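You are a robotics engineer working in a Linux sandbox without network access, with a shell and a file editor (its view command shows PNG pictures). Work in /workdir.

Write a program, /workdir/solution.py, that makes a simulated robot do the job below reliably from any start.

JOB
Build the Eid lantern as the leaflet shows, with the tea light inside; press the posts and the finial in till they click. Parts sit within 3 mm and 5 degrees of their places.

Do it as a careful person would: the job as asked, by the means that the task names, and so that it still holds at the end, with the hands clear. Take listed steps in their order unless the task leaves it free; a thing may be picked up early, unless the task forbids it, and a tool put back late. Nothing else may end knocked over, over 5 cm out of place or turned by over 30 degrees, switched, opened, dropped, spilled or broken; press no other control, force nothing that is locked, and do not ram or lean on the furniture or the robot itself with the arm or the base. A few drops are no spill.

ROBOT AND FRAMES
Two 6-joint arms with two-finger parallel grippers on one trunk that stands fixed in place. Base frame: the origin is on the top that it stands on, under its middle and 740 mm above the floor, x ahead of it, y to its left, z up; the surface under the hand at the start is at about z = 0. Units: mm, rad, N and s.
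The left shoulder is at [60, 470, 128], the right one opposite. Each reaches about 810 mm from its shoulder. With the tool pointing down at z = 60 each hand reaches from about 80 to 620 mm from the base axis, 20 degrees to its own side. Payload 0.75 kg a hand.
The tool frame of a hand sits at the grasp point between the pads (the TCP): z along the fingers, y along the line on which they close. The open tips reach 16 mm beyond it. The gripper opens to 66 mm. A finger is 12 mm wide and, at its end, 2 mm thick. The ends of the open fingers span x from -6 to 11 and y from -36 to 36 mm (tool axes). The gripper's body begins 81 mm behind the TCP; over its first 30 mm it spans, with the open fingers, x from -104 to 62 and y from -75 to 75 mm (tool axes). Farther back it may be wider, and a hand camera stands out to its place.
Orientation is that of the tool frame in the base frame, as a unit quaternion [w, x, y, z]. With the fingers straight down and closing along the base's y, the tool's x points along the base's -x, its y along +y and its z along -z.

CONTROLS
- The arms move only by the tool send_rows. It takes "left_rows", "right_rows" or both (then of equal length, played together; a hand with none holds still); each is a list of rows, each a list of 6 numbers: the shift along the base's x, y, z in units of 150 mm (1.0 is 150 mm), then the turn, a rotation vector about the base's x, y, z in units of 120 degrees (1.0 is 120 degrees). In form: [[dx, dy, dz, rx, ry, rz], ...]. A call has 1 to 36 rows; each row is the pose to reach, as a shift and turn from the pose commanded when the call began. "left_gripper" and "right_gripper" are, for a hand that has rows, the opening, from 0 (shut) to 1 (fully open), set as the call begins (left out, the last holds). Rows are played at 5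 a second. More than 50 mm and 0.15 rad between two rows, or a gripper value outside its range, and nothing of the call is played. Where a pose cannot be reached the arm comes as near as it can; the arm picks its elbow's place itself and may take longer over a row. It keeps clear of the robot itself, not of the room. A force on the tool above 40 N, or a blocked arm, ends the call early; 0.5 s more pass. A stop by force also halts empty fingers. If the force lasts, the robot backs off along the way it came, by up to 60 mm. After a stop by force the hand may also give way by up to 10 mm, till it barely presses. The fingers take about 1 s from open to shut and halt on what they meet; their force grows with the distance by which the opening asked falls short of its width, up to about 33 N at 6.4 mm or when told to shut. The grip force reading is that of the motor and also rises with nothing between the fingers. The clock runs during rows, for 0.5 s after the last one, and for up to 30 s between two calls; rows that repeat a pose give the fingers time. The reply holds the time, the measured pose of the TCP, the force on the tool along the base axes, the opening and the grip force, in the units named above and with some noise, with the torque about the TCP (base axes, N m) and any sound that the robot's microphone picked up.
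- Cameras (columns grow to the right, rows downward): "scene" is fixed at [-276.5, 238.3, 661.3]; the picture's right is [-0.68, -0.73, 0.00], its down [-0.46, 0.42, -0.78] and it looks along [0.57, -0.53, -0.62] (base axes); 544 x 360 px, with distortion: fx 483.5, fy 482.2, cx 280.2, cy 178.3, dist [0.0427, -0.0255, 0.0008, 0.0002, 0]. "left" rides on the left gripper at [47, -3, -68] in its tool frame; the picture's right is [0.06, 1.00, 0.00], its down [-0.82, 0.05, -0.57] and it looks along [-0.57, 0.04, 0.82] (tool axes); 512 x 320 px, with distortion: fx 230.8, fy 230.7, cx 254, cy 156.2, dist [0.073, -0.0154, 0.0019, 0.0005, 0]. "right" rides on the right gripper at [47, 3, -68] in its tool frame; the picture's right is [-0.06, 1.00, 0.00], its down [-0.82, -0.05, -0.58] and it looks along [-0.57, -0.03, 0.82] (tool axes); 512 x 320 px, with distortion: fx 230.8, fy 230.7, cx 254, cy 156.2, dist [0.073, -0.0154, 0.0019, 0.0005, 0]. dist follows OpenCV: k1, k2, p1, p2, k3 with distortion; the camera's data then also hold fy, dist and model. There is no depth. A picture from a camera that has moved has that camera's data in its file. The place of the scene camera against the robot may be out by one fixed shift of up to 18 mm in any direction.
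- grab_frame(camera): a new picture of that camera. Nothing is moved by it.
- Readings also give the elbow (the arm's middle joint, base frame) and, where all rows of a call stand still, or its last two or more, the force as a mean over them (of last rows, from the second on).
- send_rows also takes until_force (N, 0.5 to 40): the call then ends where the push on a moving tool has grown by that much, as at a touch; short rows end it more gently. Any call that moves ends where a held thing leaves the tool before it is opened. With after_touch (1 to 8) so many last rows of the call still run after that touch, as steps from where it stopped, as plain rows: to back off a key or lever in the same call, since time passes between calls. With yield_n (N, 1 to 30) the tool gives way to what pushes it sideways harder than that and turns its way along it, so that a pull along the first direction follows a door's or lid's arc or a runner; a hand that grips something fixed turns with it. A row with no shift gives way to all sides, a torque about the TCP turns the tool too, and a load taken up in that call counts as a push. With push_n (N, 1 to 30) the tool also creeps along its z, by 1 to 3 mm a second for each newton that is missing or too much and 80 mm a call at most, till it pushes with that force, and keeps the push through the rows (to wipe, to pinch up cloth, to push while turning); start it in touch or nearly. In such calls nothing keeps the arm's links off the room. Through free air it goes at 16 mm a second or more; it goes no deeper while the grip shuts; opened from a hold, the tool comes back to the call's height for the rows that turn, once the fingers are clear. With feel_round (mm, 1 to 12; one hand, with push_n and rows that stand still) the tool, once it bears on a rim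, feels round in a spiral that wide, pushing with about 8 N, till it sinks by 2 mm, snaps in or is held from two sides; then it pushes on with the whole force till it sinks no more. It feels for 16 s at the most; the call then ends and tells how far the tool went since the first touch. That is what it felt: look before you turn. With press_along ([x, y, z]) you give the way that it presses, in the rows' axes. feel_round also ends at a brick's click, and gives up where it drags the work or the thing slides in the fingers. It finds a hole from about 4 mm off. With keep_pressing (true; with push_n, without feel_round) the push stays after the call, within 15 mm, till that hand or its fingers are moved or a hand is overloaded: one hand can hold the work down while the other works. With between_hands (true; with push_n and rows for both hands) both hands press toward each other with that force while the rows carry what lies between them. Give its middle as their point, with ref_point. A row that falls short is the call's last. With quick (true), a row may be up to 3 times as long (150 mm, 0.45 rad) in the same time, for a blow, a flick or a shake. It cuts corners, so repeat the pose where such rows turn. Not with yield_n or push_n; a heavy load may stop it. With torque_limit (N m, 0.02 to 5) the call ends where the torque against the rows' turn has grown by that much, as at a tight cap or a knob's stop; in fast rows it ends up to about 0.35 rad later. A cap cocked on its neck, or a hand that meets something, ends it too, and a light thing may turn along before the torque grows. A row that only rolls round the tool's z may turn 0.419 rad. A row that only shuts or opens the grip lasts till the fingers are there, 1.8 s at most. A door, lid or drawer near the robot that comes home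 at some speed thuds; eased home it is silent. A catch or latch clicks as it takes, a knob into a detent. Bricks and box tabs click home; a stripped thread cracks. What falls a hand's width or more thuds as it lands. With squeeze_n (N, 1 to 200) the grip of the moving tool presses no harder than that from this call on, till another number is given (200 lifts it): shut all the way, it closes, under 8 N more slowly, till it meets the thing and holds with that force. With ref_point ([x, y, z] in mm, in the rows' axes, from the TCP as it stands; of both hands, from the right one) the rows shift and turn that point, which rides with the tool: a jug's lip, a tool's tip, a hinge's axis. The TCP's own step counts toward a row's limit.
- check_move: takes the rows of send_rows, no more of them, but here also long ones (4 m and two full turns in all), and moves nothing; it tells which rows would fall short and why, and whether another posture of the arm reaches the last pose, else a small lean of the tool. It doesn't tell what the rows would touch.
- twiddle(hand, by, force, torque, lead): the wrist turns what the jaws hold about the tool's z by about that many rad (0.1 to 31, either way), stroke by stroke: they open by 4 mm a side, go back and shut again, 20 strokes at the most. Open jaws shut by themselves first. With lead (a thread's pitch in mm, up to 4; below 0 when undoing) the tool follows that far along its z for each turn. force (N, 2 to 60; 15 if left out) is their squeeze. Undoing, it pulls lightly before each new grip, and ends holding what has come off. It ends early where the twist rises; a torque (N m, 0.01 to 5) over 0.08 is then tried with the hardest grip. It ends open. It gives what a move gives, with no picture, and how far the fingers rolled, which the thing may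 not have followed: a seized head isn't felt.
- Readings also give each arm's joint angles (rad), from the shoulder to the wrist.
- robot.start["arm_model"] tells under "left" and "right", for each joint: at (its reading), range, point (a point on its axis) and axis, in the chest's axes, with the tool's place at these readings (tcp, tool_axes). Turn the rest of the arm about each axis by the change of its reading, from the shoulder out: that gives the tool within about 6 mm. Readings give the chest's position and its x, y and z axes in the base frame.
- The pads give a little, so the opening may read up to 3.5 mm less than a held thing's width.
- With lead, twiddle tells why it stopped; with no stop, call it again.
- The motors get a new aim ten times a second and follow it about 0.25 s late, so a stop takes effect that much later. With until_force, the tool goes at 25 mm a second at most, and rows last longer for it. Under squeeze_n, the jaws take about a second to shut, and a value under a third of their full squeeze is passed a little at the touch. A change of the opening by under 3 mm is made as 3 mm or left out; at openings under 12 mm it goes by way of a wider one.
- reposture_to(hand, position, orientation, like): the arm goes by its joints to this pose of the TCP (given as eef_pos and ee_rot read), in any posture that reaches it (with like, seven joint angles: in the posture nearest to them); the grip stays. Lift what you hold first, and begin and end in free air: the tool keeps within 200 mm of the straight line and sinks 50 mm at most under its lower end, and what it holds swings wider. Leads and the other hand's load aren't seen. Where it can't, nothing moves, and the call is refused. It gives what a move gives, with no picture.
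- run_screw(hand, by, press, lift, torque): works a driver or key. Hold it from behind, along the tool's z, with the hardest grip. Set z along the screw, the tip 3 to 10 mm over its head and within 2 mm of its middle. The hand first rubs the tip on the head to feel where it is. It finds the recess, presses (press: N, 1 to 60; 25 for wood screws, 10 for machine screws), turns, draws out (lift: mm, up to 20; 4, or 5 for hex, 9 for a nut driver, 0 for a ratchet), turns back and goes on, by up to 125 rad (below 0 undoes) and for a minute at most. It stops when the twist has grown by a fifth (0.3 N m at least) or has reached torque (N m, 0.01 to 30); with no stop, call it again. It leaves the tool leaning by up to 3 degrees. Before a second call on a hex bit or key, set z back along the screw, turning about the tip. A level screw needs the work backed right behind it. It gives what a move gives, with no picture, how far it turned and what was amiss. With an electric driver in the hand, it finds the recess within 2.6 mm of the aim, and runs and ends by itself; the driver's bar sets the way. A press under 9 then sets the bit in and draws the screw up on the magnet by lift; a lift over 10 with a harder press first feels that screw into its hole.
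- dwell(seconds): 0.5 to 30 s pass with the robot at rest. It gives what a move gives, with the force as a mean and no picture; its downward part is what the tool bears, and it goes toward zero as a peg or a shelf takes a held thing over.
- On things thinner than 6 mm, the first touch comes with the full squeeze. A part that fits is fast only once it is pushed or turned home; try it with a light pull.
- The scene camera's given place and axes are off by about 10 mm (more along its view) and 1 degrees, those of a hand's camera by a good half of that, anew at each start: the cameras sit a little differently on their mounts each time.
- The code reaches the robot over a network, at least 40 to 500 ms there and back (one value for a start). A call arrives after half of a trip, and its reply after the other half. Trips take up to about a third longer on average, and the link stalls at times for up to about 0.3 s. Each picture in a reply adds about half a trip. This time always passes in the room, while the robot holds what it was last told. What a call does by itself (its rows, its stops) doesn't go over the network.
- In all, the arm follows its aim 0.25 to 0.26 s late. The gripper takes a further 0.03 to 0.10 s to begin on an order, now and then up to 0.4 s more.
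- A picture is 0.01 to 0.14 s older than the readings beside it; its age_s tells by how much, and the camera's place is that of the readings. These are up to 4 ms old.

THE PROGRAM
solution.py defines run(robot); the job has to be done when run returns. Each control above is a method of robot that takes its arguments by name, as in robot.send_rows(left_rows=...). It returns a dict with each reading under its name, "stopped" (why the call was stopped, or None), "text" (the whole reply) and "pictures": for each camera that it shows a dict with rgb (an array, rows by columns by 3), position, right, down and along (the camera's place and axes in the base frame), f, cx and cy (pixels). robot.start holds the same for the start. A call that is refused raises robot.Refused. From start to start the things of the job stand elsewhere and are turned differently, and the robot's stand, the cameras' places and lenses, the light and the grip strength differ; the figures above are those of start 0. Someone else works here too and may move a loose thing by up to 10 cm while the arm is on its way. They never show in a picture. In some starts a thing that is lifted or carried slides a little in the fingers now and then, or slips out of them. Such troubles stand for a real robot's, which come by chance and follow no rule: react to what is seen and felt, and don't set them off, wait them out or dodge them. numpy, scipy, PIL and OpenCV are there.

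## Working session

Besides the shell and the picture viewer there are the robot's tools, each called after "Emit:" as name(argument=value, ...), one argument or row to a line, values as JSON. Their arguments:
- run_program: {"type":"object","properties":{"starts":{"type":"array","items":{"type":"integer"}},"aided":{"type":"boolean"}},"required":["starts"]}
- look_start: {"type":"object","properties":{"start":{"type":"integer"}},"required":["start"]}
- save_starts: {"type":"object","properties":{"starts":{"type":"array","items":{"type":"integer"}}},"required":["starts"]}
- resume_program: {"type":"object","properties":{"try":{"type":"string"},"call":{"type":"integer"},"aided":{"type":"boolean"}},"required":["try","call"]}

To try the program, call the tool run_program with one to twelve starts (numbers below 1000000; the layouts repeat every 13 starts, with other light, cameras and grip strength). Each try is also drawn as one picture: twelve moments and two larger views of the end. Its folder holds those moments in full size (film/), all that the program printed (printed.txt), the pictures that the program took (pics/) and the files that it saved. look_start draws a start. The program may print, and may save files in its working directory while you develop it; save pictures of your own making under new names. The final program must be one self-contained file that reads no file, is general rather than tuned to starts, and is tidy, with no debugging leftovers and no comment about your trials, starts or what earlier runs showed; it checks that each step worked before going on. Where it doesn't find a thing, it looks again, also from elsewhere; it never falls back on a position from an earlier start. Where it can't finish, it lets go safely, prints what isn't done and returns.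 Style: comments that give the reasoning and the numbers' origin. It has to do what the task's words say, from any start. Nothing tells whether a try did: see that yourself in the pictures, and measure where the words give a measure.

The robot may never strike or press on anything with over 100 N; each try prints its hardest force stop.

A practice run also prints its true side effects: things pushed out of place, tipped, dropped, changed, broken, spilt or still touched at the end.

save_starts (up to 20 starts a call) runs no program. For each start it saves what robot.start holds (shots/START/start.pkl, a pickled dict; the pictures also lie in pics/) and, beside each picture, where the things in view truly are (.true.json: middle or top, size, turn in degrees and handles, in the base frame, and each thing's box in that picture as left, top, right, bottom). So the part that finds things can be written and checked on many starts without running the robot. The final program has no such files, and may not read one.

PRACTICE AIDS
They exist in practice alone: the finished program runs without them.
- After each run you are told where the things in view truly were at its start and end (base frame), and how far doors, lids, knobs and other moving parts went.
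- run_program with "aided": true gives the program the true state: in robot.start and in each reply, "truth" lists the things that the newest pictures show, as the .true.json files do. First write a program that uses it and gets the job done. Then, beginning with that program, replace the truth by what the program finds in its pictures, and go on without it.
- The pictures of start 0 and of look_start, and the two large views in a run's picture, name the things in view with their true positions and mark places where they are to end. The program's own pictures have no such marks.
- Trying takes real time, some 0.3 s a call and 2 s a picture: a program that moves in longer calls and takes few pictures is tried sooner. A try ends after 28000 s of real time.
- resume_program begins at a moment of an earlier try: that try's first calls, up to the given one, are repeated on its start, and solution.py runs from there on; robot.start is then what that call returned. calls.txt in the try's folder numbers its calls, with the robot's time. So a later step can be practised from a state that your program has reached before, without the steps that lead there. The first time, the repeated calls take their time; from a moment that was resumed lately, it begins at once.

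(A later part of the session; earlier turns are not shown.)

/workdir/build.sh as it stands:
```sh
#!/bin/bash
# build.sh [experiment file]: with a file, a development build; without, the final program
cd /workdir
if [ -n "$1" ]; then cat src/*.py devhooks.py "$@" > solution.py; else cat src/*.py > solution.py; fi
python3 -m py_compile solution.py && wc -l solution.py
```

```bash
cd /workdir && sed -n 330,640p src/g_job.py
```

```text
            if missing:
                continue
            tip = apply(part.pose, (0, 0, low))
            for height, give in ((seat.rim + 1.5, 6), (goal, 2.5)):
                freely = arm.funnel(tip, apply(self.over(seat, height + low), (*aside, 0)), 2.5, give)
            if newtons:
                arm.push(tip, newtons)
            world.doubt(part, self.IN_GRIP)
            self.jostled(seat.on.root())
            self.see(part) if part is self.roof else self.see(seat.on, part)
            height, tips = apply(inv(self.over(seat, 0)) @ arm.tool(), [part.pose[:3, 3], FINGERTIP])[:, 2]
            if (newtons or freely) and (height < max(seat.rim - 3.5, (seat.rim + goal) / 2) or tips < seat.rim + 1.5):
                return seat.turns[k]
            arm.relax()
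            arm.straight(raised(arm.tool(), max(seat.rim - height, 0) + 15), 10, free=False)
        raise Trouble(f"the {part.name} does not go into its place")

    def click(self, seat):
        """Press the held part ever harder till the microphone hears it click, and let go. Returns whether it did.
        The force is taken off slowly, since a jerk can pop the part out again."""
        arm, part = self.arm, self.held
        place = inv(self.world.where(seat.on)) @ self.world.where(part)
        for newtons in range(12, 31, 4):
            if arm.clicks <= self.earlier_clicks:
                arm.push(part.pose[:3, 3], newtons)
        arm.relax(10)
        arm.grip(36)
        clicked = arm.clicks > self.earlier_clicks
        self.let_go(seat.pose if clicked else place, seat.on, 36, self.FAST if clicked else self.DROPPED / 2)
        return clicked

    def way_to_shove(self, part):
        """The tool's pose and its step for pushing a part toward more room with the shut fingertips, or None."""
        arm, T = self.arm, self.world.where(part)
        corners, obstacles = apply(T, part.shape.corners), self.obstacles([part])
        floor = corners[:, 2].min()
        middle = np.r_[(corners.min(0) + corners.max(0))[:2] / 2, floor + 5]
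        standing = obstacles[obstacles[:, 2] > floor + 3]

        def room(p):
            """Tall things count as nearer, and so do the ends of the arm's reach and of the area."""
            away = np.linalg.norm(standing[:, :2] - p[:2], axis=1) - 0.6 * np.minimum(standing[:, 2] - floor, 120)
            return min(away.min(), 480 - np.linalg.norm((p - arm.shoulder)[:2]), *(p[:2] - self.AREA[0] - 40))
        shoves = []
        for way in (about_z(a)[:, 0] for a in ALL_ROUND):
            free = itertools.takewhile(lambda s: part.shape.distance(apply(inv(T), standing - way * s)) > -1.5,
                                       range(10, 81, 10))
            shoves += [(room(middle + way * s), s, way) for s in list(free)[-1:] if s >= 30]
        tilts = [(lean, 0) for lean in (0, 20, -20, 38, -38)] + [(0, roll) for roll in (20, -20, 42, -42)]
        hands = [aimed(a, lean * DEG, roll * DEG) @ shift(*-FINGERTIP) for a in ALL_ROUND[::2] for lean, roll in tilts]
        for _, length, way in sorted(shoves, key=lambda shove: -shove[0]):
            behind = ((middle - corners) @ way).max() + 12
            starts = [shift(*middle - way * behind) @ hand for hand in hands]

            def suits(k):
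                stops = [shift(*way * s) @ starts[k] for s in np.linspace(0, length + 12, 9)]
                return all(arm.joints_for(U) is not None and self.clearance(U, standing, 0) > 1 for U in stops)
            k = self.best(starts, 0, standing, 1, suits=suits)
            if k is not None:
                return starts[k], way * (length + 12)
        return None

    def shove(self, part):
        """Push a small part out of a place where the hand can't take it, and find it again."""
        arm, way = self.arm, self.way_to_shove(part)
        if way:
            start, step = way
            self.travel(raised(start, 35), 0)
            middle, before = part.shape.corners.mean(0), part.pose
            self.see(part)
            start = shift(*apply(part.pose, middle) - apply(before, middle)) @ start
            arm.straight(raised(start, 7))
            if not arm.funnel(FINGERTIP, apply(start, FINGERTIP), 3.5):
                # The tips have touched down, and would jam if they were dragged along.
                start = raised(arm.tool(), 3)
                arm.relax()
                arm.straight(start, free=False)
            arm.straight(shift(*step) @ start, 10, free=False)
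            self.rise(45)
        self.search(part)

    def visit(self, part, grip):
        """Whether one of a grip's views shows a part. If they miss what it stands on, too, that is sought first."""
        missing = []
        for _ in range(2):
            if part.on in missing:
                self.search(part.root())
            for aside, height in grip.views:
                views = [self.reachable(raised(T, height) @ shift(y=aside)) for T in grip.poses(self.world.where(part))]
                k = self.best(views, self.arm.opening, self.obstacles(), headroom=0)
                if k is not None:
                    self.travel(views[k])
                    missing = self.see(part.on, part)
                    if not missing:
                        return True
        return False

    def seated(self, part):
        """Whether a part was last seen within 2.5 mm and 3 degrees of its seat."""
        off = inv(self.seats[part].pose) @ part.pose
        return part.on is self.seats[part].on and np.linalg.norm(off[:3, 3]) < 2.5 and tilt_of(off) < 3 * DEG

    def sits(self, part, grip):
        if not self.visit(part, grip):
            raise Lost(f"the {part.name} is not seen in its place")
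        return self.seated(part)

    def recover(self, part, grip):
        """Find a lost part. Near its slot in the rack or near its seat, it may have dropped into that;
        a post may also have landed beside the hole, standing on its peg."""
        if self.held:
            # The fingers may have caught it again by a thin end, such as the tea light's flame.
            self.arm.grip(0)
            self.set_down()
        last, self.held = self.world.where(part)[:2, 3], None
        self.world.put(part, self.world.where(part), self.DROPPED)
        self.rise(45)
        for seat in (self.homes.get(part), self.seats[part]):
            if seat and seat.on and np.linalg.norm(self.over(seat, 0)[:2, 3] - last) < 40:
                self.world.put(part, seat.pose, self.DROPPED, seat.on)
                seen = self.visit(part, grip)
                if part in self.posts:
                    beside = [seat.pose @ shift(x, y, PEG_LENGTH) for x in (-9, 0, 9) for y in (-9, 0, 9)]
                    if self.reconsider(self.arm.look(), part, beside, spread([4, 4, 1], [0.5, 0.5, 12])):
                        self.world.put(part, part.pose, self.DROPPED, seat.on)
                        seen = self.visit(part, grip)
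                if seen:
                    return
        self.search(part)


# ---------------------------------------------------------------- the job

class Job(Handling):
    def __init__(self, robot):
        super().__init__(robot)
        self.to_do = self.posts + [self.tea_light] + self.panels + [self.roof, self.finial]

    def plan(self):
        """Every part's seat, in the leaflet's order.

        The hand will stand the finial up pointing square to the green panels, and its wrist can't do
        that along the line from the shoulder. So the purple panels are to face more nearly that way."""
        x, y, _ = abs(apply(inv(self.base.pose), self.arm.shoulder))
        purple = 0.0 if y > x else 90 * DEG
        self.seats = {post: Seat(self.base, socket, QUARTERS, PEG_LENGTH) for post, socket in zip(self.posts, SOCKETS)}
        self.seats[self.tea_light] = Seat(self.base, shift(z=BASE_TOP), QUARTERS, RING_HEIGHT)
        panels = sorted(self.panels, key=lambda panel: panel.shape is not PANELS["purple"])
        for panel, side in zip(panels, purple + QUARTERS[[0, 2, 1, 3]]):
            self.seats[panel] = Seat(self.base, turn(Z * side) @ shift(y=42, z=BASE_TOP), HALVES, POST_LENGTH)
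        self.seats[self.roof] = Seat(self.base, shift(z=POST_TOP - EAVE_DEPTH), QUARTERS, EAVE_DEPTH)
        self.seats[self.finial] = Seat(self.roof, flat(0, 0, purple + 90 * DEG, COLLAR_TOP), HALVES, FINIAL_PEG)

    @property
    def crescent_grip(self):
        return Grip(3, 28, lambda T: crescent_poses(T, yaw_of(self.over(self.seats[self.finial], 0))), True,
                    [(aside, 45) for aside in (95, -95, 70, -70)])

    def free(self, part):
        """Move a small part aside if the hand won't be able to take it once the earlier parts are in."""
        grip, anyhow = (FINIAL_GRIP, FINIAL_ANYHOW) if part is self.finial else (TEA_LIGHT_GRIP, TEA_LIGHT_ANYHOW)
        order = list(self.seats)
        earlier = [t for t in order[:order.index(part)] if t.root() is not self.base]
        coming = [apply(self.over(self.seats[t], 0), t.shape.cloud()) for t in earlier]
        if self.way_to(part, grip, self.world.where(part), None, earlier, coming) is None:
            self.pick(part, anyhow)
            self.lay(self.free_spot(part.shape.rest, grip, earlier, coming))
        return True

    def stand_up(self, post):
        """Stand a fallen post on its peg. If it has to be taken in a way that won't do for that,
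        it is laid down where there is room for a better grip."""
        grips = [POST_BY_TOP] + POST_ANYHOW
        T = self.world.where(post)
        self.pick(post, next((grip for grip in grips if self.way_to(post, grip, T, room=1.5) is not None), grips[-1]))
        try:
            self.lay(self.free_spot(shift(z=PEG_LENGTH), POST_GRIP))
        except Trouble:
            self.lay(self.free_spot(shift(z=8) @ turn(X * 90 * DEG) @ shift(z=-POST_LENGTH / 2), POST_BY_TOP))

    def set_post(self, post):
        seat = self.seats[post]
        if tilt_of(self.world.where(post)) > 10 * DEG:
            self.stand_up(post)
            return False
        if self.seated(post):
            self.take(post, POST_GRIP)
        else:
            self.pick(post, POST_GRIP, seat)
            self.enter(seat, 36, 5, 8)
        return self.click(seat)

    def set_tea_light(self, light):
        """Square to the base, the hand's body passes between the posts."""
        seat = self.seats[light]
        square_on = Grip(38, 52, lambda T: tea_light_poses(T, yaw_of(self.base.pose) + QUARTERS, height=9))
        if not self.seated(light):
            if light.on is self.base:
                self.pick(light, square_on, ignore=self.posts)
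            else:
                self.free(light)
                self.pick(light, TEA_LIGHT_GRIP)
            # It is round, so it is counted as turned the way that the hand holds it.
            light.pose = light.pose @ turn(Z * -yaw_of(aimed(0) @ light.pose))
            self.enter(seat, 44, 0.5, 3, ignore=self.posts + [self.base])
            self.let_go(seat.pose, self.base, 45, spread([1, 1, 2], [3, 3, 0.01]))
        return self.sits(light, square_on)

    def set_panel(self, panel):
        arm, world, seat = self.arm, self.world, self.seats[panel]
        if not self.seated(panel):
            self.pick(panel, PANEL_GRIP, seat)
            a = self.enter(seat, 2, POST_LENGTH - 14, 0)
            # It goes down till it stands, or till the fingers are about to meet a post.
            posts = np.vstack([apply(world.where(post), POST.cloud()) for post in self.posts])
            lowest = next(h for h in range(0, 200, 2)
                          if self.clearance(self.over(seat, h, a) @ inv(panel.pose), posts, load=False) > 1)
            arm.funnel(panel.pose[:3, 3], self.over(seat, lowest + 1)[:3, 3], 15, 6)
            self.let_go(seat.pose, self.base, 16, spread([0.3, 0.3, 3], [0.2, 0.2, 0.2]))
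        return self.sits(panel, PANEL_GRIP)

    def set_roof(self, roof):
        """The roof hides the lantern from the hand's camera, so that is looked at from both sides."""
        seat = self.seats[roof]
        if not self.seated(roof):
            self.pick(roof, ROOF_GRIP, seat)
            self.enter(seat, 50, 0, 4, ((110, 35), (-110, 35)))
            self.let_go(seat.pose, self.base, 44, spread([1.5, 1.5, 2.5], [2, 2, 1.5]))
        return self.sits(roof, ROOF_GRIP)

    def set_finial(self, finial):
        """The grip that stands it up holds it from the side, where the wrist gives way under a press.
        So it is only stood in its hole. Then flat pads on the crescent turn it true, and press it from above."""
        seat, world = self.seats[finial], self.world
        if finial.on is None:
            self.free(finial)
            roughly = Seat(seat.on, seat.pose, np.add.outer(HALVES, np.arange(-30, 31, 15) * DEG).ravel(), seat.rim)
            self.pick(finial, FINIAL_GRIP, roughly)
            world.doubt(finial, spread([0, 0, 0], [4, 1, 2]))
            a = self.enter(roughly, 20, 3, 3)
            self.let_go(seat.pose @ flat(0, 0, a, 1), seat.on, 36, spread([0.3, 0.3, 1], [1.5, 1.5, 4]))
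        if not self.visit(finial, self.crescent_grip):
            raise Lost("the finial does not stand in its hole")
        self.take(finial, self.crescent_grip)
        return self.click(seat) and self.sits(finial, self.crescent_grip)

    def do(self, step, part, grip):
        """Repeat a step till it works. A part that is lost on the way is found again. After any other trouble
        a held part is put back, to be taken afresh, and a small one that lies badly is pushed elsewhere."""
        self.earlier_clicks, troubles, last = self.arm.clicks, 0, None
        for _ in range(16):
            try:
                if isinstance(last, Lost):
                    self.recover(part, grip)
                elif self.held:
                    self.put_back()
                elif last and part is not self.roof and part.on is None:
                    self.shove(part)
                last = None
                if step(part):
                    return
            except Lost as loss:
                last = loss
            except Trouble as trouble:
                last, troubles = trouble, troubles + 1
                if troubles == 6:
                    raise
        raise Trouble(f"the {part.name} does not stay in its place")

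    def make_room(self):
        """Where this fails, it is tried again when the part's turn has come."""
        for part, grip in ((self.tea_light, TEA_LIGHT_GRIP), (self.finial, FINIAL_GRIP)):
            with contextlib.suppress(Trouble):
                self.do(self.free, part, grip)

    def assemble(self):
        steps = {POST: (self.set_post, POST_GRIP), TEA_LIGHT: (self.set_tea_light, TEA_LIGHT_GRIP),
                 ROOF: (self.set_roof, ROOF_GRIP), FINIAL: (self.set_finial, self.crescent_grip)}
        for part in [part for part in self.seats if part in self.to_do]:
            step, grip = steps.get(part.shape, (self.set_panel, PANEL_GRIP))
            self.do(step, part, grip)
            self.to_do.remove(part)

    def withdraw(self):
        """Take the hand away. What it still holds is put back, or else set down where it is."""
            if self.held:
                self.put_back()
        with contextlib.suppress(Trouble, Lost):
            self.set_down()
        self.held = None
        with contextlib.suppress(Trouble):
            self.rise(80)


def run(robot):
    job = Job(robot)
    try:
        job.survey()
        job.plan()
        job.make_room()
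        job.assemble()
        print("The lantern is built.")
    except Exception as trouble:  # whatever it was, the hand must not be left holding or pressing
        print(f"Stopped: {trouble}. Not in place: {', '.join(part.name for part in job.to_do)}.")
    job.withdraw()
```

```bash
cd /workdir && cp -r src /tmp/src_053 && cat x_all.py devhooks.py ev.sh && ./build.sh x_all.py
```

```text
CP=[-1]
@hook(Job,'__init__')
def _(old,s,robot):
    old(s,robot); DEV['job']=s
@hook(Job,'plan')
def _(old,s):
    old(s); checkpoint(s,'survey')
@hook(Job,'do')
def _(old,s,*a):
    CP[0]+=1
    try: old(s,*a)
    except Exception:
        log(traceback.format_exc()); checkpoint(s,'fail'); raise
    checkpoint(s,'%02d'%CP[0])
@hook(Job,'survey')
def _(old,s):
    try: old(s)
    except Exception:
        log(traceback.format_exc()); raise
final_run=run
def run(robot):
    if 'RESUME' not in globals(): return final_run(Rec(robot))
    J=begin(robot,RESUME); J.robot.n=CALL; CP[0]=FIRST-1
    J.to_do=list(J.seats)[max(FIRST-2,0):]
    try:
        globals().get('prelude',lambda J:0)(J)
        if FIRST<2: CP[0]=-1; J.make_room()
        J.assemble(); print('built')
    except Exception as e:
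        log(traceback.format_exc()); print('FAILED',repr(e))
    J.withdraw()


# ======== development only
import pickle, os, time, traceback, copy
np.set_printoptions(precision=2, suppress=True, linewidth=200)
class Rec:
    def __init__(s, robot): s.r=robot; s.start=robot.start; s.Refused=robot.Refused; s.n=0; s.last=None; s.truth=robot.start.get('truth'); s.t=0; s.npic=0
    def watch(s):
        seen=s.__dict__.setdefault('seen',{})
        for t in s.truth:
            if any(k in t['name'] for k in ('base','rack','roof','tea','finial','board')):
                c=np.array(t['centre']); old=seen.get(t['name']); J=DEV['job']
                held=J is not None and J.held is not None and J.held.name.split()[0] in t['name']
                if old is not None and not held and not old[1] and np.linalg.norm(c-old[0])>8: log('!! MOVED',t['name'],old[0],'->',c,'yaw',t['yaw'],'tilt',t['tilt'])
                seen[t['name']]=(c,held)
    def __getattr__(s,name):
        if name.startswith('__'): raise AttributeError(name)
        def call(**kw):
            s.n+=1; r=getattr(s.r,name)(**kw)
            if r.get('truth'):
                s.truth=r['truth']; s.watch()
            if name=='grab_frame': s.npic+=1
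            s.t=r.get('t',s.t); s.last=r
            return r
        return call
LOG=open('log.txt','w'); DEV={'verbose':True,'draw':True,'job':None,'point':None}
def log(*a): print(*a,file=LOG,flush=True)
def hook(cls,name):
    def deco(f):
        old=getattr(cls,name)
        setattr(cls,name,lambda s,*a,**k:f(old,s,*a,**k))
    return deco
def rel(J):
    """held thing against the base, else the tool in the world"""
    if J is None: return ''
    if J.held is not None and J.base.pose is not None:
        T=inv(J.base.pose)@J.world.where(J.held); v=six(turn(Z*-(yaw_of(T)-wrap(yaw_of(T),np.pi/2)))@T)
        return 'held %s %s'%(T[:3,3],v[3:]/DEG)
    return 'tool %s'%J.arm.tool()[:3,3].round(1)
@hook(Arm,'send')
def _(old,s,aims,opening=None,**k):
    import sys
    try: ok=old(s,aims,opening,**k)
    except Lost:
        log('%3d %6.1f !! LOST'%(s.robot.n,s.robot.t),DEV['job'].held and DEV['job'].held.name,rel(DEV['job']),'o%.1f'%s.opening,s.stopped,s.robot.last['text'].partition('heard')[2][:40]); raise
    r=s.robot.last
    extra=[l for l in r['text'].split('\n') if not l.startswith(('t:','left_','right_','chest','right joints'))]
    f=sys._getframe(2); who=f.f_code.co_name
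    if who=='follow': who=f.f_back.f_code.co_name
    if s.side=='right': log('%3d %6.1f %-8s'%(s.robot.n,s.robot.t,who),rel(DEV['job']),'F',s.force.round(1),'o%.1f'%s.opening,s.stopped or '',' '.join(extra)[:200])
    return ok
def overlay(fit,pic,scale=2):
    im=(255*np.clip(pic.rgb/255,0,1)**0.75).astype(np.uint8)[:,:,::-1]
    im=cv2.resize(im,None,fx=scale,fy=scale,interpolation=cv2.INTER_CUBIC)
    for i,m in fit.marks.items():
        if not len(m.points) or m.picture is not pic: continue
        T=fit.items[i][2]; g,w=m.choose(T,1.5); uv=pic.project(apply(T,m.points))
        for p,ww in zip(uv,w):
            cv2.circle(im,tuple(int(v) for v in ((p+0.5)*scale-0.5)*16),12,(0,255,0) if ww>0.15 else (0,0,255),-1,cv2.LINE_AA,4)
    return im
def state(J):
    W=J.world; idx=lambda o: None if o is None else 'arm' if o is J.arm else W.things.index(o)
    return copy.deepcopy(dict(arm={k:v for k,v in J.arm.__dict__.items() if k!='robot'},cov=W.cov,last_q=W.last_q,leaflet=J.leaflet,held=idx(J.held),
        things=[(t.name,t.pose,idx(t.on)) for t in W.things],extra={k:v for k,v in J.__dict__.items() if k in ('fixtures',)},seats=[(idx(t),idx(s.on),s.pose,s.turns,s.rim) for t,s in J.seats.items()],homes=[(idx(t),idx(s.on),s.pose,s.turns,s.rim) for t,s in J.homes.items()]))
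def restore(J,st):
    st=copy.deepcopy(st); W=J.world; J.arm.__dict__.update(st['arm']); W.cov,W.last_q,J.leaflet=np.pad(st['cov'],(0,len(W.cov)-len(st['cov']))),st['last_q'],st['leaflet']
    ref=lambda i: None if i is None else J.arm if i=='arm' else W.things[i]
    for t,(name,T,on) in zip(W.things,st['things']):
        t.name,t.pose,t.on=name,T,ref(on)
        if 'panel' in name: t.shape=PANELS[name.split()[0]]
    J.held=ref(st['held']); J.__dict__.update(st['extra']); J.seats={ref(t):Seat(ref(o),*r) for t,o,*r in st.get('seats',[])}; J.homes={ref(t):Seat(ref(o),*r) for t,o,*r in st.get('homes',[])}
def checkpoint(J,tag):
    n=J.robot.n; pickle.dump(state(J),open('cp_%s.pkl'%tag,'wb')); log('== checkpoint',tag,'call',n,'t',J.robot.t)
@hook(World,'fit')
def _(old,s,pic,wanted,*a,**k):
    fit=old(s,pic,wanted,*a,**k); DEV['fit']=fit
    return fit
@hook(Bench,'study')
def _(old,s,pic,*needed):
    n=s.robot.n; before=rel(s); held=None if s.held is None else s.held.pose.copy()
    fresh=s.robot.last is not None and 'pictures' in s.robot.last and not hasattr(pic,'n'); pic.n=n
    if DEV['draw'] and fresh and s.finial.pose is not None:
        p=copy.copy(pic); p._maps={}; p.rgb=pic.rgb.astype(np.float16)
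        pickle.dump((state(s),p.__dict__,[s.world.things.index(t) for t in needed]),open('look_%03d.pkl'%n,'wb'))
    missing=old(s,pic,*needed); fit=DEV['fit']
    if s.finial.pose is not None:
        log('%3d   look'%n,' '.join('%s %.2f/%d'%(t.name[:6],fit.shares[t],fit.counts[t]) for t in fit.shares if fit.counts[t]),'s%.1f'%fit.surprise,
            'MISSING %s'%[t.name for t in missing] if missing else '','' if held is None else 'grip %s'%(gap(held,s.held.pose)*[1,1,1,57.3,57.3,57.3]),'->',rel(s))
        if DEV['draw']: cv2.imwrite('fit_%03d.jpg'%n,overlay(fit,pic))
    return missing
@hook(Handling,'follow_slide')
def _(old,s,pic):
    a=s.held.pose; old(s,pic)
    if s.held.pose is not a: log('%3d   !! SLIDE'%s.robot.n,s.held.name,gap(a,s.held.pose)*[1,1,1,57.3,57.3,57.3])
@hook(Bench,'search')
def _(old,s,thing,*a,**k):
    log('%3d   !! SEARCH'%s.robot.n,thing.name); r=old(s,thing,*a,**k); log('   found',thing.name,six(s.world.where(thing))*[1,1,1,57.3,57.3,57.3]); return r
@hook(Handling,'sits')
def _(old,s,part,*a,**k):
    ok=old(s,part,*a,**k); log('  seated' if ok else '  !! NOT seated',part.name,six(inv(s.seats[part].pose)@part.pose)*[1,1,1,57.3,57.3,57.3]); return ok
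@hook(Trouble,'__init__')
def _(old,s,*a):
    old(s,*a); log('   !! %s'%type(s).__name__,*a)
@hook(Lost,'__init__')
def _(old,s,*a):
    old(s,*a)
    if 'fingers' not in a[0]: log('   !! Lost',*a)
@hook(Handling,'shove')
def _(old,s,part):
    log('   !! SHOVE',part.name,part.pose[:3,3]); old(s,part); log('   shoved to',part.pose[:3,3])
def begin(robot,resume=None):
    J=Job(Rec(robot)); DEV['job']=J
    if resume:
        st=pickle.load(open(resume,'rb')); restore(J,st[0] if isinstance(st,tuple) else st)
    return J
#!/bin/bash
# events and attempts per step of a run
for d in runs/$1_start*; do
 echo -n "${d#runs/}: "; awk '/== checkpoint/{if($3!="survey"&&$3>="02")printf "%d",n; n=0} /look/&&prev~/inch|push/{n++} !/!!/{prev=$0}' $d/log.txt; echo " $(cat $d/printed.txt | head -3 | cut -c1-200)"
 grep -h "!!\|MISSING\|pop\|thud" $d/log.txt | sed -e 's/  */ /g' -e 's/look .*MISSING/MISSING/' -e 's/grip.*//' | cut -c1-${2:-120} | sed 's/^/      /'
done
2260 solution.py
```

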